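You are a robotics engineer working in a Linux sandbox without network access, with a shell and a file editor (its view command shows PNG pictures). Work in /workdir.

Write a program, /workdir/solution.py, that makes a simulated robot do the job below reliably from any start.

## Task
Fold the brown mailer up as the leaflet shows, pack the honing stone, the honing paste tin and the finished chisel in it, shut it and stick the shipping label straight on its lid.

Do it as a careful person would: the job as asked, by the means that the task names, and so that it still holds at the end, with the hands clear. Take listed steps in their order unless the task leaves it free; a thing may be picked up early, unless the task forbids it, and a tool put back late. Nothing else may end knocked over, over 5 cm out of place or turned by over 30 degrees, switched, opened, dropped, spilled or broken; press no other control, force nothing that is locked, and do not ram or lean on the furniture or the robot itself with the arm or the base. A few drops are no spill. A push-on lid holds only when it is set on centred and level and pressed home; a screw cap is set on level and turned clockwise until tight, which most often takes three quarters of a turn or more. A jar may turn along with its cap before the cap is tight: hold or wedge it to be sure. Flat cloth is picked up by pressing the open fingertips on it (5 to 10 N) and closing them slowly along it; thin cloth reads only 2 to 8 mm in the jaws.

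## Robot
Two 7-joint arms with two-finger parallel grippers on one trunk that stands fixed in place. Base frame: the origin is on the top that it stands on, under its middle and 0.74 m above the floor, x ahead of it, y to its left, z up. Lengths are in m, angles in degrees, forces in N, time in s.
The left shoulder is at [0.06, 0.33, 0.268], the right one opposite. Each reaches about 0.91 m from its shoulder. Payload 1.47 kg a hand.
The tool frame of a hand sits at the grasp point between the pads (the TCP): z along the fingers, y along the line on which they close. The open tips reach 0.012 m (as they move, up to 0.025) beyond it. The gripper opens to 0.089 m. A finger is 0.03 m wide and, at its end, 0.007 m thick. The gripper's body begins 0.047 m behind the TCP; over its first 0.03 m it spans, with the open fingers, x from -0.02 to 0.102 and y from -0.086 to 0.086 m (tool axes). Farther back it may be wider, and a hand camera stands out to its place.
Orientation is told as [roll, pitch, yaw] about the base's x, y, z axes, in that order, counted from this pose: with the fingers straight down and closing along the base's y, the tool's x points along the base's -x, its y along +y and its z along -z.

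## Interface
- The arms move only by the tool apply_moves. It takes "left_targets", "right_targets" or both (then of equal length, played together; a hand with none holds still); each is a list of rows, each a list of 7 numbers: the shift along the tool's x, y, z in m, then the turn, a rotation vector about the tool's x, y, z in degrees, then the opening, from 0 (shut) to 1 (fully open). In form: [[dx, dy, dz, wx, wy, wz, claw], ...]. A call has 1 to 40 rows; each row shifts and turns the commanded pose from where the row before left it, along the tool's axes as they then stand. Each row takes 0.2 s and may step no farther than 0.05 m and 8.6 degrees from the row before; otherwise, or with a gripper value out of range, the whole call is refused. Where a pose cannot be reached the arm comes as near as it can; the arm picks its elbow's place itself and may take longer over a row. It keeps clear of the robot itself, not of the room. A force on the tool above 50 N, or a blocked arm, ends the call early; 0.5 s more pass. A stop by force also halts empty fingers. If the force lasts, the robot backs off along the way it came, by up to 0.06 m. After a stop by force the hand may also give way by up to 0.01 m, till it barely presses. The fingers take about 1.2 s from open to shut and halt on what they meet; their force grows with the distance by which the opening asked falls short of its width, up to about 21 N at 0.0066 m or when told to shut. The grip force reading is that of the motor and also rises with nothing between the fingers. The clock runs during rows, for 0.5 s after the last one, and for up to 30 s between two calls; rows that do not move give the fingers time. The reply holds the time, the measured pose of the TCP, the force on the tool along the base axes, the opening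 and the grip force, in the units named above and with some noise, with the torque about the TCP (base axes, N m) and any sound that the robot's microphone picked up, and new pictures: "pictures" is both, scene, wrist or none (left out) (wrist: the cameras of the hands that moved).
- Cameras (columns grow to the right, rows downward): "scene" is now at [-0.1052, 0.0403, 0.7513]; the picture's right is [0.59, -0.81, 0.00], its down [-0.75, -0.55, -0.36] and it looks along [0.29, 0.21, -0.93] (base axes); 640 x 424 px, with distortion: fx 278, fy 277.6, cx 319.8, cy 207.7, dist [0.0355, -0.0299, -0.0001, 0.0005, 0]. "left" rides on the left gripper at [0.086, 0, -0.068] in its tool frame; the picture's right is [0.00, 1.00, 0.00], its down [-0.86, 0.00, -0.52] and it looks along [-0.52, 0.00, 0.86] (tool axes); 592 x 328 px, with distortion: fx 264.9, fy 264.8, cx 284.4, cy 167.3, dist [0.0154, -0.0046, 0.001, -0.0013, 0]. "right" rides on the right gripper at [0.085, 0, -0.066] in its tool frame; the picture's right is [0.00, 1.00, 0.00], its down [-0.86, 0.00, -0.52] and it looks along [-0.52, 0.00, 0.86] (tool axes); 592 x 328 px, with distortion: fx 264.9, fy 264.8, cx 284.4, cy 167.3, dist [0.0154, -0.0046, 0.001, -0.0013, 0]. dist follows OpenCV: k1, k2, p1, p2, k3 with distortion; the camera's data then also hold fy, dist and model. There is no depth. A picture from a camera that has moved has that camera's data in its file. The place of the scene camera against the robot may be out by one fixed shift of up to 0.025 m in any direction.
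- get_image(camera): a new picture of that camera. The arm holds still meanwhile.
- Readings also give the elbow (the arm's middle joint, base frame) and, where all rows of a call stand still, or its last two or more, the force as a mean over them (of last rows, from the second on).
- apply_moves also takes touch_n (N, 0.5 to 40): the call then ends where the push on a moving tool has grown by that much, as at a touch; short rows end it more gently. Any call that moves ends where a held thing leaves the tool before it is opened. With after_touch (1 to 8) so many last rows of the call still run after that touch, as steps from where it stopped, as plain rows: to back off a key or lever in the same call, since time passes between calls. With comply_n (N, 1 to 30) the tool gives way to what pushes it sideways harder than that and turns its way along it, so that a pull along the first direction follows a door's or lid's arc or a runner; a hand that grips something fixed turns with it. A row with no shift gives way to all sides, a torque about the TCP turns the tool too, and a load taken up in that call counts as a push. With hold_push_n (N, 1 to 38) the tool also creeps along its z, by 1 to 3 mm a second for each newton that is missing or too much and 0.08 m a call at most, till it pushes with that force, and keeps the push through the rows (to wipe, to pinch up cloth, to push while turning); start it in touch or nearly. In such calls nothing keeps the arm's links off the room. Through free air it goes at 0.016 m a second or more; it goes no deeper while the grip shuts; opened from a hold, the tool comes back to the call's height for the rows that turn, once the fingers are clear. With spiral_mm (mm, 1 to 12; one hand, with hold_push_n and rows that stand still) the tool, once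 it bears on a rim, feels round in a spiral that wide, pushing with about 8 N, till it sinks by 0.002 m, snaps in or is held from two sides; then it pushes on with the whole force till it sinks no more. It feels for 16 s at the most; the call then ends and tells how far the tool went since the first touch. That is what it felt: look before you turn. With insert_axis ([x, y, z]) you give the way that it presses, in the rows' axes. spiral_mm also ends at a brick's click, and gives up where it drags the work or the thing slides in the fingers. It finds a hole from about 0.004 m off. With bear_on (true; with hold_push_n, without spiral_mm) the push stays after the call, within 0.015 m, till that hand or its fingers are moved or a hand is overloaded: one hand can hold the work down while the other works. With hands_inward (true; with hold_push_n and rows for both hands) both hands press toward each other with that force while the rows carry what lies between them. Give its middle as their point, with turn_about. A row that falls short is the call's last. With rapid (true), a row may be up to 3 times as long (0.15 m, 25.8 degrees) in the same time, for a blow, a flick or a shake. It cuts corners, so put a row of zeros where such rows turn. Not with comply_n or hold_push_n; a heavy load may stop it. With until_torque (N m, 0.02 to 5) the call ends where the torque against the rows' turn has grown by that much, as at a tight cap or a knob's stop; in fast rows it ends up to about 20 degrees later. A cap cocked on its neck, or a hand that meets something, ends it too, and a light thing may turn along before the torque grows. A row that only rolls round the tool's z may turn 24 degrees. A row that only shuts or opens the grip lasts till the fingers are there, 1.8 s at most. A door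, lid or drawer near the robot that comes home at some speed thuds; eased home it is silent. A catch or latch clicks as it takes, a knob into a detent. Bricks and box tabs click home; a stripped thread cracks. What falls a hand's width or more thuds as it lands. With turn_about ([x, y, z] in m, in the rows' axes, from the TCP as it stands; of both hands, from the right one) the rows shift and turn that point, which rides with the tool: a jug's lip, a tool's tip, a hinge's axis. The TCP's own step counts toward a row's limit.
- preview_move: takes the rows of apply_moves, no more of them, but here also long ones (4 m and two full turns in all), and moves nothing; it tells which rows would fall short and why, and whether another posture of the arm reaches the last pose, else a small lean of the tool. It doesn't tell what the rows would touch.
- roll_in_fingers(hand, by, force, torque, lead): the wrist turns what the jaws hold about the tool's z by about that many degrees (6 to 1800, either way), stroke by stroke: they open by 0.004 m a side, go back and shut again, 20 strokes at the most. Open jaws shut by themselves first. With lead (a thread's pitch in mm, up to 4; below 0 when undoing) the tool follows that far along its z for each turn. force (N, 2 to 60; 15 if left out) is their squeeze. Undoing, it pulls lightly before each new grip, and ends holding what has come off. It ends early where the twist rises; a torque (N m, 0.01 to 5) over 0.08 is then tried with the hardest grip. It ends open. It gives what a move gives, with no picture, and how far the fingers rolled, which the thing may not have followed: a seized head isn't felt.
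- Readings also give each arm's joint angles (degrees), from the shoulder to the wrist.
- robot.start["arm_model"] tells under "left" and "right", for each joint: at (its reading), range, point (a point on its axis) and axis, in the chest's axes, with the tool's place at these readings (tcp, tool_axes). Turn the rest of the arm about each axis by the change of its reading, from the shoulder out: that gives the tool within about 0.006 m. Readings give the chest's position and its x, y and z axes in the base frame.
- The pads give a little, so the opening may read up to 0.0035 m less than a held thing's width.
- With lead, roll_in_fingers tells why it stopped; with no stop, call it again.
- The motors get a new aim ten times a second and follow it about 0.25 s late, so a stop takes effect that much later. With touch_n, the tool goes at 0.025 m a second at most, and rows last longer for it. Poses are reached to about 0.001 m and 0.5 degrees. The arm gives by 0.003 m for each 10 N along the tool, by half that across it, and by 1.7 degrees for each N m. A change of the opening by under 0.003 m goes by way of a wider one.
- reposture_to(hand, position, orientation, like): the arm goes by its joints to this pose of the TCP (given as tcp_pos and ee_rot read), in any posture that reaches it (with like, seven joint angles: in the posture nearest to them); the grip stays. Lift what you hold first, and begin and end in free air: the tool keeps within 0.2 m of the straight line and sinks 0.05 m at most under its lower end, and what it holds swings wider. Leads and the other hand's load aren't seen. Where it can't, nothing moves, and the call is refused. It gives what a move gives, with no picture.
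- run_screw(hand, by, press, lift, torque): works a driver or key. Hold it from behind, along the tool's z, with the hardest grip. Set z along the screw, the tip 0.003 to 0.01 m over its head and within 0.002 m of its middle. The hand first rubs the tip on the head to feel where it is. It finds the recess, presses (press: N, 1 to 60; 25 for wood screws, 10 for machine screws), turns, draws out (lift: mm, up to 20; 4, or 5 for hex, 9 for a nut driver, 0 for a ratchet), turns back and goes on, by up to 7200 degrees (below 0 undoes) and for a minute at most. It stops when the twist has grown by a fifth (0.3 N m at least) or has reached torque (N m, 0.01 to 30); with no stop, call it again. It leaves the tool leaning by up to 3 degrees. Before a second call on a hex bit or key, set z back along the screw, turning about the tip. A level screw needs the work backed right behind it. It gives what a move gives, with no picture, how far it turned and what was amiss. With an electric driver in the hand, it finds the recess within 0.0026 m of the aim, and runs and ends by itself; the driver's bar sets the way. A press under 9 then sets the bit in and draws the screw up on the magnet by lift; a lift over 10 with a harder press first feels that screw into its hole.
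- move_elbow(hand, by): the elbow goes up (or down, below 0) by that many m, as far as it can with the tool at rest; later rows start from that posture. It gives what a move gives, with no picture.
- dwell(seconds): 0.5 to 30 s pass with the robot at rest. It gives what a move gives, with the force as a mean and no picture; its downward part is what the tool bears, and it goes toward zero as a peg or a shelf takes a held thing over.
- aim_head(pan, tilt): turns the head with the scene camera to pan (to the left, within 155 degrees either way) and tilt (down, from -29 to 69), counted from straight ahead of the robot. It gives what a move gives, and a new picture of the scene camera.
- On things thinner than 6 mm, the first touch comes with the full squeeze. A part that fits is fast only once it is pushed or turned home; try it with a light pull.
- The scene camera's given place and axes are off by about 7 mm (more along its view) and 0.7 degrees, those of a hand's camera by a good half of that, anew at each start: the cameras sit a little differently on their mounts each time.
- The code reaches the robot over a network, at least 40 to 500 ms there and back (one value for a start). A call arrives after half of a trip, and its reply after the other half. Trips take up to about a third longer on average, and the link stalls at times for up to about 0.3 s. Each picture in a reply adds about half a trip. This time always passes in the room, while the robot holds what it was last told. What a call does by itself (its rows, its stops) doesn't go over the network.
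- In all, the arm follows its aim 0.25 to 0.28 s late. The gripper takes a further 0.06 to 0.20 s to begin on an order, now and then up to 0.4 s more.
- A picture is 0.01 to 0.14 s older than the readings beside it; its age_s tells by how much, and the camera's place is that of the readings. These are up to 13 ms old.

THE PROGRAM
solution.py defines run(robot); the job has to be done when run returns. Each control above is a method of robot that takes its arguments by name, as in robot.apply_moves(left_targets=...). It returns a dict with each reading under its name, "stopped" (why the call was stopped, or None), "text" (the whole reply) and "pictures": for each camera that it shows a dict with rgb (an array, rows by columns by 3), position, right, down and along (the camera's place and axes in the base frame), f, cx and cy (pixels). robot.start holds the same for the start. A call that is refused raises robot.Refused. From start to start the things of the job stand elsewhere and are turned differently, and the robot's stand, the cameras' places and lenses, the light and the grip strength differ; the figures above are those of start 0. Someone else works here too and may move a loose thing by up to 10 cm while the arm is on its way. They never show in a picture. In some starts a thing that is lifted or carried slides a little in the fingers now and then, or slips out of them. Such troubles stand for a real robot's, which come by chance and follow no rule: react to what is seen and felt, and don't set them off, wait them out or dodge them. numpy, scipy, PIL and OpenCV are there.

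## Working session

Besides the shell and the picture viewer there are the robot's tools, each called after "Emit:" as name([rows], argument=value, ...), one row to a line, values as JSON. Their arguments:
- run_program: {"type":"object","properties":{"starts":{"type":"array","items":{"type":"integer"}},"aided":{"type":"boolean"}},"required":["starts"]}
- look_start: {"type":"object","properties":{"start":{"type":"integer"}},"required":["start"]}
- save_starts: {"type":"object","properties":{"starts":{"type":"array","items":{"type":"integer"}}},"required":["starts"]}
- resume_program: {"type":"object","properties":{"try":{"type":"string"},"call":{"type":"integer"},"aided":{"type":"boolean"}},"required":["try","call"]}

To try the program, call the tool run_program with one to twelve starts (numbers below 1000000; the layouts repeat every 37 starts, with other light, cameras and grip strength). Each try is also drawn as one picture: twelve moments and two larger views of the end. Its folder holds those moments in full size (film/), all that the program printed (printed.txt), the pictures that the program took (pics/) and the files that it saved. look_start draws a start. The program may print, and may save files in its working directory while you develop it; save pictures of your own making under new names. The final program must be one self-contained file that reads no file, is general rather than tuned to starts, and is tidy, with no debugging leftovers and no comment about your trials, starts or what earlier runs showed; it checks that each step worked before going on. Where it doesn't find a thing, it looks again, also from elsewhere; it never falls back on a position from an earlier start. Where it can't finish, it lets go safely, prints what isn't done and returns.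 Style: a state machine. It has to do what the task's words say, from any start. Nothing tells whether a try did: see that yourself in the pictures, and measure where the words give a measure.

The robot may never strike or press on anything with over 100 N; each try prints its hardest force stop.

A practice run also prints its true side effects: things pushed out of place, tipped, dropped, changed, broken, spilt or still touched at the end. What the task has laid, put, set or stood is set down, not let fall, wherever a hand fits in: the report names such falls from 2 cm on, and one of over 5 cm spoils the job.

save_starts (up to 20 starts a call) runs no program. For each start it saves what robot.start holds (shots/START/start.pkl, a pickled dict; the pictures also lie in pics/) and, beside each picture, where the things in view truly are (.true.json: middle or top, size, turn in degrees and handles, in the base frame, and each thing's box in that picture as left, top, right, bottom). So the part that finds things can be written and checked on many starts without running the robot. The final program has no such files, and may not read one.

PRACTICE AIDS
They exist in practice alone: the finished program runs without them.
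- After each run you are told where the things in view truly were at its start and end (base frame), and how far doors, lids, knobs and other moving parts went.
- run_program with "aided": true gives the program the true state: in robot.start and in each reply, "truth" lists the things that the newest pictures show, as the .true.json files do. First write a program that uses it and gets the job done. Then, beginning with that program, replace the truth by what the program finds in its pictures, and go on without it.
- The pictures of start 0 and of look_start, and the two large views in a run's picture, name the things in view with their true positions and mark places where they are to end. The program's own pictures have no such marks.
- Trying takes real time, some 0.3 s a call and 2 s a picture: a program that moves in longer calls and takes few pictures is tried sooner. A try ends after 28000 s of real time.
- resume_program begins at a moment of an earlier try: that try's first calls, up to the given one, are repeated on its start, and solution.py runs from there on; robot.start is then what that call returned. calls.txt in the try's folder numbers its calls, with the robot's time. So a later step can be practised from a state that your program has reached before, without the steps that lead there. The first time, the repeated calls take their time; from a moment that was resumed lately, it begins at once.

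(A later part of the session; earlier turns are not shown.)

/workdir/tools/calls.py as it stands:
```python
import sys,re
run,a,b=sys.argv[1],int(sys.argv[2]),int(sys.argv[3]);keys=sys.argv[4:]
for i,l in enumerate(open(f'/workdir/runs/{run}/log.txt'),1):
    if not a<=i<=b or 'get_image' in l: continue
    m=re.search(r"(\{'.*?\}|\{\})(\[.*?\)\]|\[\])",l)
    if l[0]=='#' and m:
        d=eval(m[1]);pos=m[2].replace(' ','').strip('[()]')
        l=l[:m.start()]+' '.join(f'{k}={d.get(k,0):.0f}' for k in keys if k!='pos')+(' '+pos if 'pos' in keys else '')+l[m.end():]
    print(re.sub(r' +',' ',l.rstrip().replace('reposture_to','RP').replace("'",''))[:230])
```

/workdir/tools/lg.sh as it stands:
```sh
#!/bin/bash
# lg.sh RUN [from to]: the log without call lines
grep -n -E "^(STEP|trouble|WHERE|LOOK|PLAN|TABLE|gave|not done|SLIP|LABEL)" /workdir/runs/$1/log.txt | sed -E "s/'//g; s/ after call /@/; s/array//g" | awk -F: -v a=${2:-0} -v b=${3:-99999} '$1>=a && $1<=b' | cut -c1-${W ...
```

```bash
cd /workdir && cat src/d_handling.py && python tools/calls.py 074_start99 146 166 '+lid wing' 'lid' 'back' pos 2>&1 | cut -c1-230
```

```text
# ---------------------------------------------------------------- holding and letting go

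class Handling:
    """Keeps track of what each hand is at, so that it can always get away."""

    def engage(self, hand, kind, opening=None, back=0.06):
        self.busy.pop(hand, None)
        self.busy[hand] = (kind, opening, back)

    def holds(self, hand, kind):
        return hand in self.busy and self.busy[hand][0] == kind

    def let_go(self, *hands):
        for hand in hands:
            if hand in self.busy:
                _, opening, back = self.busy.pop(hand)
                if opening is not None:
                    self.rig.set_grip(hand, opening)
                self.rig.load[hand] = np.zeros((0, 3))
                self.rig.withdraw(hand, back)

    def stand_by(self, *hands):
        """Takes hands out of the way, to where their cameras watch the mailer."""
        for hand in hands:
            self.let_go(hand)
            if not self.places:
                self.go(hand, parked(hand))
                continue
            centre = self.box.centre
            post = view(vec(max(centre[0], 0.3) - 0.02, centre[1], 0.1), 52 * side_of(hand), 0.39, 52)
            if np.linalg.norm(post[0] - self.rig.aim[hand][0]) > 0.04:
                try:
                    self.note_obstacles()
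                    self.rig.travel(hand, post)
                except NoWay:
                    self.go(hand, parked(hand))

    def go(self, hand, waypoint, then=(), carrying=False):
        """Takes a hand through free air; the other one makes way if it must and can."""
        self.note_obstacles()
        with contextlib.suppress(NoWay):
            return self.rig.travel(hand, waypoint, then, carrying)
        if other(hand) not in self.busy:
            with contextlib.suppress(NoWay):
                self.rig.travel(other(hand), parked(other(hand)))
                return self.rig.travel(hand, waypoint, then, carrying)
        return self.rig.travel(hand, waypoint, then, carrying, TIGHT_MARGINS)

    def reach(self, hand, kind, way, opening=None, back=0.06):
        """Brings a hand to the start of the way on which it is to work on something."""
        self.let_go(hand)
        self.go(hand, way[0], way[1:])
        self.engage(hand, kind, opening, back)

    def grasp(self, hand, kind, way, opening=0.3):
        """Takes hold of the card at the start of that way, coming along the fingers."""
        self.reach(hand, kind, [backed(way[0], 0.04), *way], opening, 0.07)
        if self.rig.move(hand, way[:1], touch_n=9):
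            raise Failed("a finger landed on the " + kind)
        self.rig.set_grip(hand, 0)
        if self.rig.width(hand) < 0.0015:
            raise Failed("the " + kind + " was not caught")

    def hold_down(self, hand, kind, waypoint, force, bias=0.0):
        if not self.holds(hand, kind):
            self.reach(hand, kind, [moved(waypoint, 0.018 * UP), waypoint], back=0.05)
            self.rig.press(hand, force, bias)

    def carry(self, hand, goal):
        """Slides the mailer over the table to goal, by the grip that this hand has on it."""
        way = carrying_path(self.rig.aim[hand], self.box, goal)
        self.rig.move(hand, [moved(pose, 0.0025 * UP) for pose in way] + way[-1:], step=0.02, swing=4)
        self.box = self.box.moved(goal.centre, goal.facing)
        self.look()

    def astray(self, stage, strict=False):
        """Whether the mailer is off the place where that stage of the work has room; a second try is strict."""
        goal, slack = self.places[stage][0], 0.35 if strict or self.try_number > 1 else 1
        return np.linalg.norm(goal.centre - self.box.centre) > 0.02 * slack or abs(goal.facing - self.box.facing) > 5 * slack

    def bring(self, stage, side=None):
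        """Sees that the mailer stands at the place for that stage; with side, that hand ends holding its front wall."""
        goal, box = self.places[stage][0], self.box
        if side is None and not self.astray(stage):
            return
        grips = [hand for hand in HANDS if self.holds(hand, "front wall") or (side is None and self.holds(hand, "side wall"))]
        hand = near_hand(side) if side else grips[0] if grips else min(HANDS, key=lambda hand: self.awkwardness(
            hand, carrying_path(holding(box, side_of(hand), 89), box, goal), self.rig.surroundings(self.feeder_points()), 0.02)[0].max())
        if hand not in grips:
            if not self.holds(other(hand), "flat side"):
                self.stand_by(other(hand))
            self.let_go(hand)
            box = self.look()
            self.grasp(hand, "front wall", carrying_path(holding(box, side_of(hand), box.folds["front"], 0.4), box, goal), 0.4)
        self.stand_by(other(hand))
        if hand not in grips:
            self.look()
        if self.astray(stage):
            self.carry(hand, goal)
LOOK 20 2.1s (-0.4, 0.4, 0.1) {}
#124 246s swing:172<travel:163 RP l[326.4 38.7 23.8] F=[-1.5, -1.4, 16.2] w=0.0 r[ 175.3 -130.3 202.2] F=[-0.1, 0.3, -0.6] w=0.0 +lid wing=0 lid=10 back=22 0.346,-0.163,0.002],97.0,0
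#125 248s swing:172<travel:163 RP l[326.4 38.8 23.8] F=[-3.6, -1.9, 17.5] w=0.0 r[100.2 -54.4 120.3] F=[-0.8, -0.8, 0.1] w=0.0 +lid wing=0 lid=10 back=22 0.346,-0.163,0.002],97.0,0
#126 249s travel:165<go:44 l[326.4 38.8 23.8] F=[-2.0, -2.2, 17.5] w=0.0 r[101.6 -54.5 61.8] F=[-0.2, 0.7, -0.3] w=0.0 +lid wing=0 lid=10 back=22 0.346,-0.163,0.002],97.0,0
#127 256s raise_back_wall:127<act:110 l[326.6 38.8 23.8] F=[-1.4, -1.1, 17.8] w=0.0 r[313.8 -79. 80.1] F=[-0.1, 1.3, 1.5] w=0.0 +lid wing=2 lid=14 back=128 0.346,-0.163,0.002],97.0,0
#128 258s raise_back_wall:128<act:110 l[326.6 38.8 23.8] F=[-1.5, -1.4, 17.2] w=0.0 r[314.5 -79.5 67.3] F=[-2.7, 1.9, 8.5] w=0.0 +lid wing=2 lid=13 back=138 0.346,-0.163,0.002],97.0,0
#129 262s raise_back_wall:129<act:110 l[326.7 38.8 23.8] F=[-1.2, -1.3, 17.4] w=0.0 r[176.7 -49.6 155.7] F=[0.0, 0.0, -0.4] w=0.0 +lid wing=2 lid=12 back=68 0.346,-0.163,0.002],97.0,0
#130 263s withdraw:139<let_go:22 l[319.7 73.5 54.4] F=[-1.0, 0.6, -0.3] w=0.0 +lid wing=2 lid=12 back=68 0.346,-0.162,0.002],97.0,0
#131 264s raise_back_wall:131<act:110 r[157.1 -52.4 154.6] F=[-0.1, 0.2, 0.3] w=0.0 +lid wing=2 lid=12 back=68 0.346,-0.162,0.002],97.0,0
#132 265s travel:158<stand_by:36 l[319.6 72.3 68.9] F=[0.3, 0.7, -0.3] w=0.0 +lid wing=2 lid=12 back=68 0.346,-0.162,0.002],97.0,0
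#133 268s swing:172<travel:163 RP l[450.2 -3.1 307.2] F=[-0.7, 0.8, -0.3] w=0.0 +lid wing=2 lid=12 back=68 0.346,-0.162,0.002],97.0,0
#134 269s withdraw:139<let_go:22 r[158.2 -50.9 185.9] F=[-0.2, -0.2, 1.1] w=0.0 +lid wing=2 lid=12 back=68 0.346,-0.162,0.002],97.0,0
#135 271s travel:158<stand_by:36 r[158.8 -51.2 200.4] F=[-0.4, -0.9, -0.2] w=0.0 +lid wing=2 lid=12 back=68 0.346,-0.162,0.002],97.0,0
#136 273s swing:172<travel:163 RP r[ 193. -108.9 307. ] F=[0.2, 0.1, -0.1] w=0.0 +lid wing=2 lid=12 back=68 0.346,-0.162,0.002],97.0,0
#137 275s swing:172<travel:163 RP r[ 450.8 -322.7 307.4] F=[-0.3, -0.4, 0.0] w=0.0 +lid wing=2 lid=12 back=0 0.346,-0.162,0.002],97.0,0
LOOK 21 4.2s (-0.7,-0.0, 0.1) {back: 67, lid: 13}
```

```bash
cd /workdir && python tools/calls.py 074_start99 146 170 '+lid wing' 'back' pos 2>&1 | tail -28| cut -c1-200; cat tools/calls.py
```

```text
LOOK 20 2.1s (-0.4, 0.4, 0.1) {}
#124 246s swing:172<travel:163 RP l[326.4 38.7 23.8] F=[-1.5, -1.4, 16.2] w=0.0 r[ 175.3 -130.3 202.2] F=[-0.1, 0.3, -0.6] w=0.0 +lid wing=0 back=22 0.346,-0.163,0.002],97.0,0
#125 248s swing:172<travel:163 RP l[326.4 38.8 23.8] F=[-3.6, -1.9, 17.5] w=0.0 r[100.2 -54.4 120.3] F=[-0.8, -0.8, 0.1] w=0.0 +lid wing=0 back=22 0.346,-0.163,0.002],97.0,0
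#126 249s travel:165<go:44 l[326.4 38.8 23.8] F=[-2.0, -2.2, 17.5] w=0.0 r[101.6 -54.5 61.8] F=[-0.2, 0.7, -0.3] w=0.0 +lid wing=0 back=22 0.346,-0.163,0.002],97.0,0
#127 256s raise_back_wall:127<act:110 l[326.6 38.8 23.8] F=[-1.4, -1.1, 17.8] w=0.0 r[313.8 -79. 80.1] F=[-0.1, 1.3, 1.5] w=0.0 +lid wing=2 back=128 0.346,-0.163,0.002],97.0,0
#128 258s raise_back_wall:128<act:110 l[326.6 38.8 23.8] F=[-1.5, -1.4, 17.2] w=0.0 r[314.5 -79.5 67.3] F=[-2.7, 1.9, 8.5] w=0.0 +lid wing=2 back=138 0.346,-0.163,0.002],97.0,0
#129 262s raise_back_wall:129<act:110 l[326.7 38.8 23.8] F=[-1.2, -1.3, 17.4] w=0.0 r[176.7 -49.6 155.7] F=[0.0, 0.0, -0.4] w=0.0 +lid wing=2 back=68 0.346,-0.163,0.002],97.0,0
#130 263s withdraw:139<let_go:22 l[319.7 73.5 54.4] F=[-1.0, 0.6, -0.3] w=0.0 +lid wing=2 back=68 0.346,-0.162,0.002],97.0,0
#131 264s raise_back_wall:131<act:110 r[157.1 -52.4 154.6] F=[-0.1, 0.2, 0.3] w=0.0 +lid wing=2 back=68 0.346,-0.162,0.002],97.0,0
#132 265s travel:158<stand_by:36 l[319.6 72.3 68.9] F=[0.3, 0.7, -0.3] w=0.0 +lid wing=2 back=68 0.346,-0.162,0.002],97.0,0
#133 268s swing:172<travel:163 RP l[450.2 -3.1 307.2] F=[-0.7, 0.8, -0.3] w=0.0 +lid wing=2 back=68 0.346,-0.162,0.002],97.0,0
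#134 269s withdraw:139<let_go:22 r[158.2 -50.9 185.9] F=[-0.2, -0.2, 1.1] w=0.0 +lid wing=2 back=68 0.346,-0.162,0.002],97.0,0
#135 271s travel:158<stand_by:36 r[158.8 -51.2 200.4] F=[-0.4, -0.9, -0.2] w=0.0 +lid wing=2 back=68 0.346,-0.162,0.002],97.0,0
#136 273s swing:172<travel:163 RP r[ 193. -108.9 307. ] F=[0.2, 0.1, -0.1] w=0.0 +lid wing=2 back=68 0.346,-0.162,0.002],97.0,0
#137 275s swing:172<travel:163 RP r[ 450.8 -322.7 307.4] F=[-0.3, -0.4, 0.0] w=0.0 +lid wing=2 back=0 0.346,-0.162,0.002],97.0,0
LOOK 21 4.2s (-0.7,-0.0, 0.1) {back: 67, lid: 13}
STEP (fold_ears, 1) after call 140
import sys,re
run,a,b=sys.argv[1],int(sys.argv[2]),int(sys.argv[3]);keys=sys.argv[4:]
for i,l in enumerate(open(f'/workdir/runs/{run}/log.txt'),1):
    if not a<=i<=b or 'get_image' in l: continue
    m=re.search(r"(\{'.*?\}|\{\})(\[.*?\)\]|\[\])",l)
    if l[0]=='#' and m:
        d=eval(m[1]);pos=m[2].replace(' ','').strip('[()]')
        l=l[:m.start()]+' '.join(f'{k}={d.get(k,0):.0f}' for k in keys if k!='pos')+(' '+pos if 'pos' in keys else '')+l[m.end():]
    print(re.sub(r' +',' ',l.rstrip().replace('reposture_to','RP').replace("'",''))[:230])
```

```bash
cd /workdir && cat src/c_paths.py
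```

```text
# ---------------------------------------------------------------- where the hands go on the mailer

def both_sides(folds):
    """Folds by panel; a name that both sides have stands for both."""
    return {name: angle for name in PANELS for kind, angle in folds.items() if kind in (name, name[0])}


def side_panels(side):
    return [(kind, side) for kind in ("outer", "top", "inner")]


STARTED = {"front": 47, "back": 24, "lid": 8}               # how the card comes to rest after each stage
WALLS_UP = both_sides({"front": 89, "back": 66, "lid": 4, "front ear": -30})
EARS_IN = WALLS_UP | both_sides({"back": 52, "front ear": 88, "back ear": 89})
TRAY = EARS_IN | both_sides({"back": 84, "lid": -14, "outer": 90, "top": 84, "inner": 95})
OPEN = TRAY | both_sides({"lid": -17, "wing": 87, "tuck": 52})
SHUT = OPEN | {"back": 87, "lid": 94, "tuck": 90}
SIDE_X = 0.014                      # where along a side wall the fingers work


def on_base(box, side, lean):
    """The hand that holds the base down while the one on that side raises the front wall."""
    return tip_at(box.at(-0.018, (0.008 - 0.001 * lean) * side), tool_axes(side * box.y, -side * box.y, lean), 0)


def scoop_path(box, side):
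    """The outer finger slips under the front wall's edge and lifts it."""
    crease, axes = box.on("base", FRONT, 0.06 * side), tool_axes(-side * box.y, box.x, 25)
    tips = [crease + (WALL + ahead) * box.x + 0.002 * UP for ahead in (0.008, -0.003)]
    tips += [crease + arc(box.x, angle, WALL, CARD / 2) + depth * axes[:, 2] for angle, depth in
             ((14, 0.007), (22, 0.008), (30, 0.01), (40, 0.014), (50, 0.021), (58, 0.028), (63, 0.033))]
    return [tip_at(tip, axes, 0.33, box.x) for tip in tips]


def on_front_wall(box, side, angle, grip=0.0):
    """A hand that has the front wall, at that angle, between its fingers."""
    return tip_at(box.on("base", FRONT, 0.06 * side) + arc(box.x, angle, 0.03),
                  tool_axes(-side * box.y, box.x, 90 - angle), grip)


def base_lifted(box, side, tilt):
    """That hand, as it tips the base up about the back crease."""
    place, axes, grip = turned(on_front_wall(box, side, 65 - tilt * 2 / 3), box.on("base", BACK, 0), turn(-box.y, tilt))
    return place + 0.003 * sin(tilt) * UP, axes, grip


def on_flat_lid(box, side):
    return tip_at(box.at(-0.15, 0.07 * side, 0.005), tool_axes(side * box.y, side * box.y, 12), 0)


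def on_flat_side(box, side):
    return tip_at(box.at(0.003, 0.185 * side), tool_axes(box.x, side * box.y, 39), 0)


def righting_path(box, side):
    """The same hand brings a mailer that has tipped over back down by that side."""
    axes, clear = on_flat_side(box, side)[1], 1 + 22 / box.folds["back"]
    return [box.rocked(part).against(("inner", side), 0.01, 0.195 * side, axes, face=1) for part in np.linspace(clear, 6 / box.folds["back"], 8)]


def front_path(box, side):
    """A finger lays the front wall over the base; the last waypoint is that of a firm crease."""
    rows = np.vstack([keyframes([(min(box.folds["front"] - 10, 70), 0.036), (85, 0.046), (120, 0.05), (140, 0.054)], 16), (160, 0.055)])
    return [box.folded({"front": angle}).against("front", FRONT + reach, 0.088 * side, tool_axes(box.x)) for angle, reach in rows]


def back_path(box, side):
    """A finger lifts the lid by that wing, and slides down it to lay the back wall over the base."""
    axes, rest, way = tool_axes(side * box.y), box.folds["back"], []
    for back, lid, reach, y in keyframes([(rest - 8, box.folds["lid"] - 3, 0.115, 0.131), ((rest + 85) / 2, 13, 0.146, 0.131),
                                          (85, 17, 0.15, 0.131), (107, 20, 0.14, 0.126), (120, 12, 0.1, 0.104),
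                                          (131, 4, 0.066, 0.088), (142, 0, 0.054, 0.085)], 25):
        name = ("wing", side) if y > WING + 0.007 else "lid" if reach > WALL else "back"
        way.append(box.folded({"back": back, "lid": lid}).against(name, BACK - reach, y * side, axes))
    return way


def holding(box, side, angle, grip=0.0):
    """The hand on that side when it holds the front wall, at that angle, out of the other hand's way."""
    return tip_at(box.on("base", FRONT, 0.03 * side) + arc(box.x, angle, 0.024),
                  turn(box.y, 90 - angle) @ tool_axes(side * box.y, side * box.y, 22), grip)


def carrying_path(grip, box, goal):
    """A hand with that grip on the mailer slides it to goal."""
    return [moved(turned(grip, box.centre, turn(UP, (goal.facing - box.facing) * part)), (goal.centre - box.centre) * part)
            for part in np.linspace(0, 1, 6)]


def ear_path(box, end, side):
    """A finger turns an ear right round; at the back the hand leans out of the way of the lid and its wing."""
    name, way = ("front ear" if end > 0 else "back ear", side), []
    table = [(0, 90, 14), (168, 90, 14)] if end > 0 else [(0, 90, 47), (45, 90, 44), (88, 85, 30), (132, 75, 18), (176, 60, 16)]
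    for angle, bearing, lean in keyframes(table, 21):
        axes = tool_axes(box.x, cos(bearing) * box.x + sin(bearing) * side * box.y, lean)
        way.append(box.folded({name: angle}).against(name, end * 0.087, side * (EAR + 0.04), axes))
    behind = 0.014 + 0.057 * sin(max(0, -box.folds[name]))
    return [(way[0][0] + end * behind * box.x, *way[0][1:])] + way


def on_back_ear(box, side, back, grip=0.0, fold=90):
    """A hand that has that ear between its fingers, with the back wall at that angle."""
    bent = box.folded({"back": back, ("back ear", side): fold})
    rotation = bent.frame(("back ear", side))[0]
    axes = framed(side * rotation[:, 1], rotation[:, 0]) @ turn(EY, -31)
    return tip_at(bent.on(("back ear", side), BACK - 0.02, side * (EAR + 0.033)), axes, grip)


def under_side(box, side):
    return tip_at(box.at(SIDE_X, side * (SIDE_REACH - 0.019), 0.02), tool_axes(box.x, side * box.y, 45), 0)


def side_path(box, side):
    """The inner finger lifts the side, lays it over the ears and rolls its end down, while the outer one backs the wall."""
    way, inward, names = [], -side * box.y, side_panels(side)
    least = np.minimum(vec(*(box.folds[name] for name in names)) - (20, 4, 4), (88, 70, 20))
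    for *folds, reach, lean, grip in keyframes([
            (14, 6, 6, 0.04, 45, 0), (50, 8, 8, 0.04, 42, 0), (88, 10, 10, 0.04, 32, 0.3),
            (91, 45, 15, 0.041, 30, 0.72), (91, 70, 20, 0.041, 26, 0.72)], 21):
        bent, grip = box.folded(dict(zip(names, np.maximum(folds, least)))), max(grip, np.interp(least[1], (10, 45), (0, 0.72)))
        way.append(bent.against(("inner", side), SIDE_X, side * (INNER + reach), tool_axes(box.x, -inward, lean), grip, inward))
    for down, reach, lean in keyframes([(8, 0.043, 24), (28, 0.048, 17), (48, 0.053, 8), (66, 0.057, 0)], 16):
        bent = box.folded({("outer", side): 90, ("top", side): 90, ("inner", side): down})
        tip = bent.on(("inner", side), SIDE_X, side * (INNER + reach), -CARD / 2)
        grip = (SIDE + CARD / 2 - side * box.local(tip)[1]) / cos(lean) / SPAN
        way.append(tip_at(tip, tool_axes(box.x, -inward, lean), grip, inward))
    return way


def on_side_wall(box, side, grip=0.1):
    """A hand that has a rolled side between its fingers."""
    return tip_at(box.at(SIDE_X, side * EAR, 0.011), tool_axes(box.x), grip)


def on_side_top(box, side):
    return tip_at(box.at(SIDE_X, side * EAR, 0.066), tool_axes(box.x, side * box.y, 10), 0)


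def lid_back_path(box, side):
    """A finger bends the lid back. It pushes above the ear that is held, so that the mailer is not slewed."""
    axes = tool_axes(side * box.y, side * box.y, 20)
    return [box.folded({"lid": angle}).against("tuck", -0.278, -0.07 * side, axes, face=1)
            for angle in np.linspace(box.folds["lid"] + 10, -42, 9)]


def on_wing(box, side, lid, angle, grip=0.0):
    bent = box.folded({"lid": lid, ("wing", side): angle})
    rotation = bent.frame(("wing", side))[0]
    return tip_at(bent.on(("wing", side), -0.198, side * 0.132), framed(side * rotation[:, 1], rotation[:, 0]) @ turn(EY, -12), grip)


def pinch_path(box, side):
    """From the side, one finger lays the wing against the lid while the other comes to back the lid."""
    way, lid = [], box.frame("lid")[0]
    normal, axes = lid[:, 2], framed(side * box.y, lid[:, 0]) @ turn(EY, -55)
    for angle, spare in keyframes([(box.folds["wing", side] - 14, 0.014), (90, 0.012), (125, 0.004), (160, 0)], 13):
        place = box.folded({("wing", side): angle}).against(("wing", side), -0.198, side * (WING + 0.039), axes, 0.4, normal)[0]
        pad = place + tip_offset(axes, 0.4, normal)
        way.append(tip_at(pad, axes, ((pad - box.on("lid", LID, 0, -CARD / 2)) @ normal + spare) / SPAN, normal))
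    return [moved(way[0], 0.025 * side * box.y), *way]


def on_tuck(box, side, lid, angle, grip=0.0):
    bent = box.folded({"lid": lid, "tuck": angle})
    return tip_at(bent.on("tuck", TUCK - 0.027, side * 0.03), framed(side * box.y, bent.frame("tuck")[0][:, 0]), grip)


def tuck_path(box, side, table, count):
    """A fingertip leads the tuck. Rows of the table: the lid's slope, the tuck's fold, the hand's lean."""
    return [box.folded({"lid": 180 - box.folds["back"] - slope, "tuck": tuck}).against(
                "tuck", TUCK - 0.035, 0.01 * side, tool_axes(side * box.y, box.x, lean), 0.47, box.x)
            for slope, tuck, lean in keyframes(table, count)]


def lowering_path(box, side):
    rest, tuck = 180 - box.folds["back"] - box.folds["lid"], box.folds["tuck"]
    return tuck_path(box, side, [(rest + 6, tuck - 8, 0), (min(86, rest - 8), tuck + 10, 5), (min(58, rest - 12), 76, 14)], 11)


def entering_path(box, side, spare):
    """On from there till the tuck's edge is behind the front wall, with the finger by spare farther in than it need be."""
    slope = 180 - box.folds["back"] - box.folds["lid"]
    way = tuck_path(box.folded({"back": 90}), side, [(slope + 1, 80, 14), (min(43, slope + 1), 99, 21), (31, 109, 30), (20, 103, 28)], 16)
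    return [moved(pose, -spare * part * box.x) for pose, part in zip(way, np.interp(range(16), (0, 8, 12, 15), (0, 1, 1, 0.4)))]


def on_lid(box, side, slope, lean, grip):
    """The same hand, as its other finger bears on the lid."""
    return box.folded({"back": 90, "lid": 90 - slope}).against(
        "lid", TUCK + 0.03, 0.01 * side, tool_axes(side * box.y, box.x, lean), grip, -box.x)


def backstop(box, side, behind):
    """Open fingers behind the back wall, which keep the tray from sliding."""
    return tip_at(box.at(BACK - 0.015 - behind, 0.022 * side, 0.042), tool_axes(-box.x, -box.x + side * box.y, 17), 0.7)
```

```bash
cd /workdir && python tools/calls.py 074_start99 179 202 '+lid wing' '+back ear' 'back' 'lid' 2>&1 | cut -c1-200; grep -n -m1 "^#150" runs/074_start99/log.txt | cut -c1-600; W=200 tools/lg.sh 074_start130 | sed -n '2,3p;18,40p'
```

```text
LOOK 23 1.7s (-0.6, 0.4,-0.1) {}
#151 296s carry:74<bring:101 r[ 393.5 -239.2 48.6] F=[0.2, -0.1, 2.6] w=2.8 +lid wing=0 +back ear=0 back=65 lid=11
LOOK 24 2.0s (-2.1, 0.1, 0.0) back:70/64 {}
#155 302s swing:172<travel:163 RP l[297.5 43.4 145.9] F=[0.2, 0.2, 0.6] w=0.0 r[ 393. -238.9 48.1] F=[0.0, -0.3, 3.0] w=2.8 +lid wing=1 +back ear=-1 back=63 lid=0
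#156 305s swing:172<travel:163 RP l[223.5 -0.3 71.4] F=[-0.3, -1.1, 0.2] w=0.0 +lid wing=1 +back ear=-1 back=62 lid=0
#157 311s fold_ears:144<act:110 l[ 278.9 -132.5 54.3] F=[1.2, 1.7, -0.5] w=0.0 r[ 393.7 -239.5 49.1] F=[0.1, -3.1, 3.7] w=3.0 +lid wing=108 +back ear=168 back=46 lid=9
#158 314s fold_ears:145<act:110 l[299.8 -89.6 60.5] F=[-0.4, -0.4, 0.2] w=0.0 r[ 394.2 -239.3 49. ] F=[1.5, -0.7, 2.0] w=3.0 +lid wing=55 +back ear=102 back=48 lid=0
#159 315s withdraw:139<let_go:22 l[304.4 -64.3 118.2] F=[-0.1, -0.5, -0.8] w=0.0 r[ 393.7 -239.1 48.5] F=[0.8, -1.2, 2.6] w=3.0 +lid wing=55 +back ear=89 back=49 lid=0
LOOK 25 3.5s (-5.3,-0.8, 0.2) front:91/96 back:57/49 +w:0/55 {+be: 91, back: 57}
#163 321s swing:172<travel:163 RP l[426.8 -67.3 148.5] F=[-0.2, 0.2, 0.6] w=0.0 r[ 393.2 -239.2 48.2] F=[1.5, 0.2, 2.9] w=3.0 +lid wing=0 +back ear=88 back=50 lid=0
#164 323s swing:172<travel:163 RP l[451.4 -40.2 98.9] F=[0.1, 0.0, -0.1] w=0.0 r[ 393.1 -239.2 48.2] F=[0.7, 0.2, 2.4] w=3.0 +lid wing=0 +back ear=0 back=50 lid=0
#165 329s fold_ears:144<act:110 l[ 363.9 -128.9 49.4] F=[-1.2, -0.1, -0.9] w=0.0 r[ 393.2 -239.6 48.3] F=[1.0, 0.1, 3.1] w=3.1 +lid wing=55 +back ear=88 back=57 lid=0
#166 331s fold_ears:145<act:110 l[347.4 -87.4 50.6] F=[0.5, 0.4, 0.2] w=0.0 r[ 392.7 -239.2 48.2] F=[-0.1, -0.7, 2.6] w=3.1 +lid wing=55 +back ear=88 back=57 lid=0
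#167 333s withdraw:139<let_go:22 l[345.7 -71.6 111.5] F=[0.2, 0.2, 0.0] w=0.0 r[ 392.7 -239.2 48.3] F=[-0.5, -0.5, 3.4] w=3.1 +lid wing=55 +back ear=88 back=57 lid=0
LOOK 26 2.6s (-1.4,-0.5, 0.2) +fe:82/152 +w:0/55 {+fe: 82, back: 60}
178:#150 0s snap:15<snap:84 get_image {'front': 90.9, '-front ear': -34.3, 'back': 66.9, '+front ear': -34.4, '-back ear': -1.0, 'lid': 11.4}[([0.345, -0.163, 0.002], 97.0, 0)] taken
27:TABLE [ 0.36  -0.788  0.4  ] (-0.3,-0.3, 0.1) 
28:PLAN 26.9 -1 8 1 li(0.36,-0.16,-10,s1,0.16) fr(0.28,-0.16,-20,s1,0.15) ba(0.28,-0.16,-20,s1,0.10) e(0.33,-0.20,-10,s1,0.06) e(0.33,-0.12,10,s-1,0.07) si(0.33,-0.12,0,s-1,0.09) w(0.33,-0.08,-10,s1,0
143:STEP (raise_back_wall,)@119
147:LOOK 19 1.7s ( 0.2,-0.5, 0.2)  {} 
166:LOOK 20 4.4s ( 0.6, 0.1, 0.1)  {back: 66, lid: 12} 
167:STEP (fold_ears, 1)@140
171:LOOK 21 2.3s ( 0.7, 0.1, 0.1)  {} 
179:LOOK 22 1.9s ( 0.3,-0.1, 0.1)  {} 
184:LOOK 23 1.3s (-1.6, 0.2, 0.1)  {} 
194:LOOK 24 2.3s (-1.7,-1.2, 0.1) +w:0/54 {+be: 85, back: 50} 
202:LOOK 25 1.8s (-0.9,-0.6,-0.1) +w:0/54 {+fe: 87, back: 51} 
203:STEP (fold_ears, -1)@170
210:LOOK 26 1.1s ( 0.2,-0.1, 0.2) +w:1/54 {} 
218:LOOK 27 1.4s ( 0.5,-0.4,-0.1) +w:1/54 {} 
223:LOOK 28 1.6s (-0.3,-0.7, 0.2) +w:1/54 {} 
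232:LOOK 29 3.0s (-0.9,-0.9, 0.1)  {-be: 91, back: 49} 
240:LOOK 30 2.9s (-0.4,-1.1, 0.1)  {-fe: 87, back: 52} 
241:STEP (fold_side, -1)@202
247:LOOK 31 2.3s ( 0.5,-0.9, 0.2)  {} 
254:LOOK 32 2.3s ( 0.6,-0.5, 0.2) +w:0/54 {} 
263:LOOK 33 4.0s ( 0.3,-0.1, 0.4) back:62/67 lid:16/9 +w:-1/51 {back: 62, +be: 90} 
265:WHERE [fold_side:182, take_back_ear:161, move:126, together:122] (np.int64(5), np.int64(5), ([ 0.2  , -0.002,  0.07 ,  0.138]), ([8, 3, 1, 1]))
266:trouble: a move ended early: stopped in row 3 (left hand): the force on the tool passed its limit at 52 N (the readings are from after the stop); the commanded pose is now the measured one
274:LOOK 34 2.5s ( 0.2,-0.3, 0.1) +w:-1/51 {} 
275:STEP (fold_side, -1)@229
```

```bash
cd /workdir && cat src/ab_arm.py src/b_mailer.py
```

```text
# ---------------------------------------------------------------- the arms

def column(x, y, radius, top):
    return np.array([(x + radius * cos(a), y + radius * sin(a), z)
                     for a in range(0, 360, 30) for z in np.arange(0, top, 0.025)])


TRUNK = np.vstack([column(-0.014, 0, 0.055, 0.6)] + [column(*SHOULDER[hand][:2], 0.063, 0.33) for hand in HANDS])
LEAFLET = np.array([(-0.52 - 0.4 * z, y, z) for y in np.arange(-0.5, 0.51, 0.04) for z in np.arange(0, 0.3, 0.04)])
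BACK_PANEL = -0.71                  # these two are counted from the table's front edge
HAND_BALLS, UPPER_ARM_BALLS = 16, 6


def trunk_gap(points):
    """How far points are from the feet of the mast and the arms, as seen from above."""
    feet = np.array([(-0.014, 0, 0.055), (*SHOULDER["left"][:2], 0.063), (*SHOULDER["right"][:2], 0.063)])
    return (np.linalg.norm(points[..., None, :2] - feet[:, :2], axis=-1) - feet[:, 2]).min(-1)


def hand_balls(grip):
    """Balls that enclose a hand: centre in its tool frame and radius."""
    half = grip * SPAN / 2
    pairs = [(0, half + 0.004, 0.012, 0.017), (0, half + 0.009, -0.015, 0.017), (0, half + 0.035, -0.045, 0.02),
             (0, 0.022, -0.07, 0.038), (0, 0.018, -0.125, 0.04)]
    return np.array(pairs + [(x, -y, z, r) for x, y, z, r in pairs]
                    + [(-0.04, 0, -0.1, 0.027), (0.094, 0, -0.082, 0.03), (0.06, 0, -0.105, 0.015),
                       (0, 0, -0.175, 0.045), (0, 0, -0.225, 0.045), (0, 0, -0.262, 0.045)])


def balls_gap(first, second):
    """The least distance between two sets of balls, each (centres, radii), for every posture."""
    (a, radii), (b, other_radii) = first, second
    squares = (a * a).sum(-1)[..., :, None] + (b * b).sum(-1)[..., None, :] - 2 * a @ np.swapaxes(b, -1, -2)
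    return (np.sqrt(np.abs(squares)) - radii[:, None] - other_radii).min((-2, -1))


class Arm:
    """The joints of one arm, from the robot's model of it. Angles are in radians, many postures at a time."""

    def __init__(self, hand, start):
        model, chest = start["arm_model"][hand], vec(*start["chest position"])
        self.hand, self.zero, self.limits = hand, np.radians(model["at"]), np.radians(model["range"])
        self.tool = np.c_[np.vstack([model["tool_axes"], model["tcp"] + chest]), (0, 0, 0, 1)]
        self.first_axis, self.links = unit(model["axis"][0]), []
        for point, axis in zip(model["point"] + chest, map(unit, model["axis"])):
            twist = np.vstack([np.c_[np.cross(np.eye(3), axis), np.cross(point, axis)], np.zeros(4)]).T
            self.links.append(np.vstack([twist, twist @ twist, (*point, 1), (*axis, 0)]))

    def chain(self, joints):
        """The tool's place and axes, and a point and the direction of each joint's axis."""
        changes = np.ascontiguousarray((joints - self.zero).T)
        frames, lines = np.eye(3, 4)[..., None] + np.zeros(len(joints)), []
        for link, sine, versine in zip(self.links, np.sin(changes), 1 - np.cos(changes)):
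            terms = link @ frames
            frames = frames + sine * terms[:, :4] + versine * terms[:, 4:8]
            lines.append(terms[:, 8:])
        tool = (self.tool @ frames).transpose(2, 0, 1)
        return tool[..., 3], tool[..., :3], *np.transpose(lines, (2, 3, 0, 1))

    def step(self, joints, positions, axes, free):
        """The least change of the joints toward these poses, as the robot picks it, and how far off they were."""
        at, now, points, directions = self.chain(joints)
        error = np.hstack([positions - at, 0.15 * np.cross(now, axes, axis=-2).sum(-1)])
        jacobian = np.concatenate([np.cross(directions, at[:, None] - points), 0.3 * directions], 2) * np.asarray(free)[..., None]
        change = (jacobian @ np.linalg.solve(jacobian.transpose(0, 2, 1) @ jacobian + 1e-4 * np.eye(6), error[..., None]))[..., 0]
        return change / np.maximum(1, np.abs(change).max(1, keepdims=True) / 0.5), np.linalg.norm(error, axis=1)

    def follow(self, joints, poses):
        """From each of these postures: it and those that the arm goes through on the poses, and which poses it reaches."""
        postures, reached = [joints], []
        for position, axes, *_ in poses:
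            for _ in range(8):
                change, off = self.step(joints, position[None], axes[None], np.ones(7))
                free = (joints + change > self.limits[:, 0]) & (joints + change < self.limits[:, 1])
                if not free.all():
                    change = self.step(joints, position[None], axes[None], free)[0]
                joints = np.clip(joints + change, *self.limits.T)
                if off.max() < 0.004:
                    break
            postures.append(joints)
            reached.append(off < 0.004)
        return np.stack(postures, 1), np.stack(reached, 1)

    def natural(self, positions, axes, swivel=0.0):
        """The elbow-up postures for these poses, with the upper arm turned by swivel, and how far each falls short."""
        knees = positions - 0.247 * axes[..., 2] - SHOULDER[self.hand]
        joints = np.tile(np.radians(vec(0, -10, 0, 120, 0, 70, 0)), (len(positions), 1))
        joints[:, 2] = np.radians(swivel)
        joints[:, 0] = np.arctan2(knees[:, 1], knees[:, 0]) * self.first_axis[2] - joints[:, 2]
        for number in range(11):
            if number < 5:
                _, now, _, directions = self.chain(joints)
                joints[:, 6] += np.arctan2((np.cross(now, axes, axis=-2).sum(-1) * directions[:, 6]).sum(1),
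                                           (now * axes)[..., :2].sum((1, 2)))
            change, off = self.step(joints, positions, axes, vec(1, 1, 0, 1, 1, 1, 1))
            joints += change
            joints[:, :6] = np.clip(joints[:, :6], *self.limits[:6].T)
        joints[:, 6] = wrap(joints[:, 6], 2 * np.pi)
        return joints, off

    def sample(self, ends, count):
        """Postures with the hand somewhere about and above its places in these two, the nearer ones first."""
        chance, (places, axes) = np.random.default_rng(0), self.chain(ends)[:2]
        scatter, part = np.linspace(0.3, 1, count)[:, None], np.clip(chance.uniform(-0.6, 1.6, (count, 1)), 0, 1)
        places = places[0] + (places[1] - places[0]) * part + scatter * chance.normal((0.04, 0, 0.08), 0.13, (count, 3))
        places[:, 2] = np.clip(places[:, 2], 0.06, 0.4)
        leans = Rotation.from_rotvec(scatter * chance.normal(0, 0.3, (count, 3))).as_matrix()
        joints = self.natural(places, leans @ axes[part[:, 0].round().astype(int)], chance.normal(0, 15, count))[0]
        joints[:, 6] = np.interp(chance.uniform(-0.7, 1.7, count), (0, 1), ends[:, 6])
        return joints

    def stops(self, first, last):
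        """The postures to stop at on the straight way, so that the hand's path bows little between them."""
        places = self.chain(np.linspace(first, last, 12))[0]
        bow = np.linalg.norm(places - np.linspace(places[0], places[-1], 12), axis=1).max()
        if bow < 0.14 and places[:, 2].min() > places[[0, -1], 2].min() - 0.03:
            return [last]
        return self.stops(first, (first + last) / 2) + self.stops((first + last) / 2, last)

    def balls(self, joints, grip):
        """Balls (centres, radii) that enclose the hand, then the arm from its wrist up to its shoulder."""
        at, axes, points, directions = self.chain(joints)
        shoulder, arm_end, elbow, wrist = points[:, 1], points[:, 2], points[:, 3], points[:, 4]
        forearm, aside = side_of(self.hand) * directions[:, 4], side_of(self.hand) * directions[:, 5]
        links = [(wrist, 0.05), (wrist + 0.05 * aside, 0.042), (wrist + 0.05 * aside + 0.07 * forearm, 0.035)]
        links += [(wrist + back * forearm, 0.05) for back in (0.14, 0.21, 0.27, 0.33)]
        links += [(elbow + side * 0.045 * directions[:, 3], 0.06) for side in (1, -1)]
        links += [(shoulder + (arm_end - shoulder) * part, 0.06) for part in (0.8, 0.55, 0.3)]
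        links += [(shoulder + side * 0.055 * directions[:, 1], 0.06) for side in (1, -1)]
        links += [(shoulder + (arm_end - shoulder) * 0.25 - side_of(self.hand) * 0.07 * directions[:, 1], 0.05)]
        hand = hand_balls(grip)
        centres = np.concatenate([at[:, None] + hand[:, :3] @ axes.transpose(0, 2, 1), np.stack([c for c, _ in links], 1)], 1)
        return centres, np.r_[hand[:, 3], [radius for _, radius in links]]

    def ease(self, joints, balls, edge):
        """How far postures are from the back panel and the table, from folding up the arm and from its stops."""
        centres, radii = balls[0][:, HAND_BALLS:], balls[1][HAND_BALLS:]
        stops = np.minimum(joints - self.limits[:, 0], self.limits[:, 1] - joints).min(1)
        return np.min([(centres[..., 0] - radii).min(1) - edge - BACK_PANEL, (centres[..., 2] - radii).min(1) - 0.04,
                       2 * np.linalg.norm(centres[:, 0] - SHOULDER[self.hand], axis=1) - 0.344, 0.25 * stops - 0.01], axis=0)


# ---------------------------------------------------------------- the mailer

CARD = 0.003
FRONT, BACK, LID, TUCK = 0.0615, -0.0617, -0.125, -0.243        # creases of the flat blank, along its x
EAR, SIDE, TOP, INNER, WING = 0.1049, 0.1083, 0.1713, 0.1781, 0.097     # and along its y
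WALL = 0.063
SIDE_REACH = 0.239
SIDES = (1, -1)


def blank_panels():
    """name: (parent, a point of the crease, the way from it to the free edge, outline), as the blank lies flat.
    Its x runs from the middle of the base to the front wall, its y to the left."""
    def mirrored(half):
        return half + [(x, -y) for x, y in half[::-1]]

    def both_ends(half):
        return half + [(-x, y) for x, y in half[::-1]]

    panels = {"base": (None, None, None, mirrored([(61.5, 108.3), (-61.7, 108.3)])),
              "front": ("base", FRONT * EX, EX, mirrored([(61.5, 104.9), (124.5, 104.9)])),
              "back": ("base", BACK * EX, -EX, mirrored([(-61.7, 104.9), (-125, 104.9)])),
              "lid": ("back", LID * EX, -EX, mirrored([(-125, 97), (-243, 97)])),
              "tuck": ("lid", TUCK * EX, -EX, mirrored([(-243, 92), (-287, 92), (-300.4, 79)]))}
    ear = [(65, 104.9), (65, 162), (103.5, 162), (121, 143.5), (121, 104.9)]
    for side in SIDES:
        for name, parent, crease, outline in (
                ("front ear", "front", EAR, ear), ("back ear", "back", EAR, [(-x, y) for x, y in ear]),
                ("outer", "base", SIDE, both_ends([(63, 108.3), (63, 171.3)])),
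                ("top", ("outer", side), TOP, both_ends([(60, 171.3), (60, 178.1)])),
                ("inner", ("top", side), INNER, both_ends([(58.6, 178.1), (55.6, 239)])),
                ("wing", "lid", WING, [(-125, 97), (-139.5, 125.5), (-177, 150.5), (-218, 150.5), (-239, 97)])):
            panels[name, side] = (parent, side * crease * EY, side * EY, [(x, side * y) for x, y in outline])
    return {name: (*panel[:3], np.array(panel[3]) / 1000) for name, panel in panels.items()}


PANELS = blank_panels()


class Mailer:
    """Where the mailer stands and how far each crease is folded, in degrees. The weight of its lid can tip it over
    backward: when tipped is 1, it lies on its back wall."""

    def __init__(self, centre, facing, folds=None, tipped=0):
        self.centre, self.facing, self.tipped = vec(centre[0], centre[1], 0), facing, tipped
        self.x, self.y = vec(cos(facing), sin(facing), 0), vec(-sin(facing), cos(facing), 0)
        self.folds = {name: 0.0 for name in PANELS if name != "base"} | (folds or {})
        rotation = np.stack([self.x, self.y, UP], 1) @ turn(-EY, tipped * self.folds["back"])
        self.frames = {"base": (rotation, self.at(BACK, 0, CARD / 2) - BACK * rotation[:, 0])}

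    def folded(self, folds):
        return Mailer(self.centre, self.facing, self.folds | folds, self.tipped)

    def moved(self, centre, facing):
        return Mailer(centre, facing, self.folds, self.tipped)

    def rocked(self, tipped):
        return Mailer(self.centre, self.facing, self.folds, tipped)

    def at(self, x, y, z=0.0):
        return self.centre + x * self.x + y * self.y + z * UP

    def local(self, points):
        return (points - self.centre) @ np.stack([self.x, self.y, UP], 1)

    def frame(self, name):
        """Rotation and shift that take a panel from the flat blank, whose mid-plane is z = 0, to its place."""
        if name not in self.frames:
            parent, crease, outward, _ = PANELS[name]
            rotation, shift = self.frame(parent)
            fold = turn(vec(outward[1], -outward[0], 0), self.folds[name])
            self.frames[name] = rotation @ fold, shift + rotation @ (crease - fold @ crease)
        return self.frames[name]

    def on(self, name, x, y, inward=0.0):
        rotation, shift = self.frame(name)
        return rotation @ vec(x, y, inward) + shift

    def against(self, name, x, y, axes, grip=0.0, finger=None, face=-1):
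        """The waypoint at which a hand, or its finger that lies toward finger, just touches a panel's outer (-1)
        or inner (1) face, with the tip beside that place of the panel."""
        rotation, shift = self.frame(name)
        position, points = tip_at(self.on(name, x, y), axes, grip, finger)[0], hand_points(grip)
        if finger is not None:
            points = points[points[:, 1] * (axes[:, 1] @ finger) > 0]
        away = face * rotation[:, 2]
        away = unit(away - max(0, away @ axes[:, 2]) * axes[:, 2])
        local, local_away = (position + points @ axes.T - shift) @ rotation, away @ rotation
        needed = (face * CARD / 2 - local[:, 2]) / local_away[2]
        meets = within(PANELS[name][3], (local + np.outer(needed, local_away))[:, :2])
        return position + needed[meets].max(initial=0) * away, axes, grip

    def points(self, spacing=0.02):
        """Points all over the card."""
        found = []
        for name, (*_, outline) in PANELS.items():
            rotation, shift = self.frame(name)
            found.append(spread(outline, spacing) @ rotation[:, :2].T + shift)
        return np.vstack(found)


def within(outline, points):
    """Which of the points lie in a convex outline."""
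    edges = np.roll(outline, -1, 0) - outline
    away = points[:, None] - outline
    turns = edges[:, 0] * away[..., 1] - edges[:, 1] * away[..., 0]
    return (turns >= 0).all(1) | (turns <= 0).all(1)


def spread(outline, spacing):
    """Points along a convex outline and within it."""
    rim = np.vstack([np.linspace(a, b, int(np.linalg.norm(b - a) / spacing) + 2)[:-1]
                     for a, b in zip(outline, np.roll(outline, -1, 0))])
    middle = outline.mean(0)
    rings = int(np.ptp(outline, axis=0).min() / 2 / spacing) + 1
    return np.vstack([middle + (rim - middle) * part / rings for part in range(1, rings + 1)] + [middle])


def placed(points, poses):
    """Points of a thing at the origin, for each pose (x, y, facing) of it."""
    turns = Rotation.from_euler("z", poses[:, 2:], degrees=True).as_matrix()
    return points @ turns.transpose(0, 2, 1) + (poses * vec(1, 1, 0))[:, None]


def seen_from(points, poses):
    """Points as a thing at each of these poses sees them."""
    return (points - (poses * vec(1, 1, 0))[:, None]) @ Rotation.from_euler("z", poses[:, 2:], degrees=True).as_matrix()


def arc(outward, degrees, radius, behind=0.0):
    """From a level crease to a point of its flap, which lay toward outward and is folded up by degrees;
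    behind is the distance from the flap's mid-plane toward its outer face."""
    return (radius * cos(degrees) + behind * sin(degrees)) * outward + (radius * sin(degrees) - behind * cos(degrees)) * UP
```

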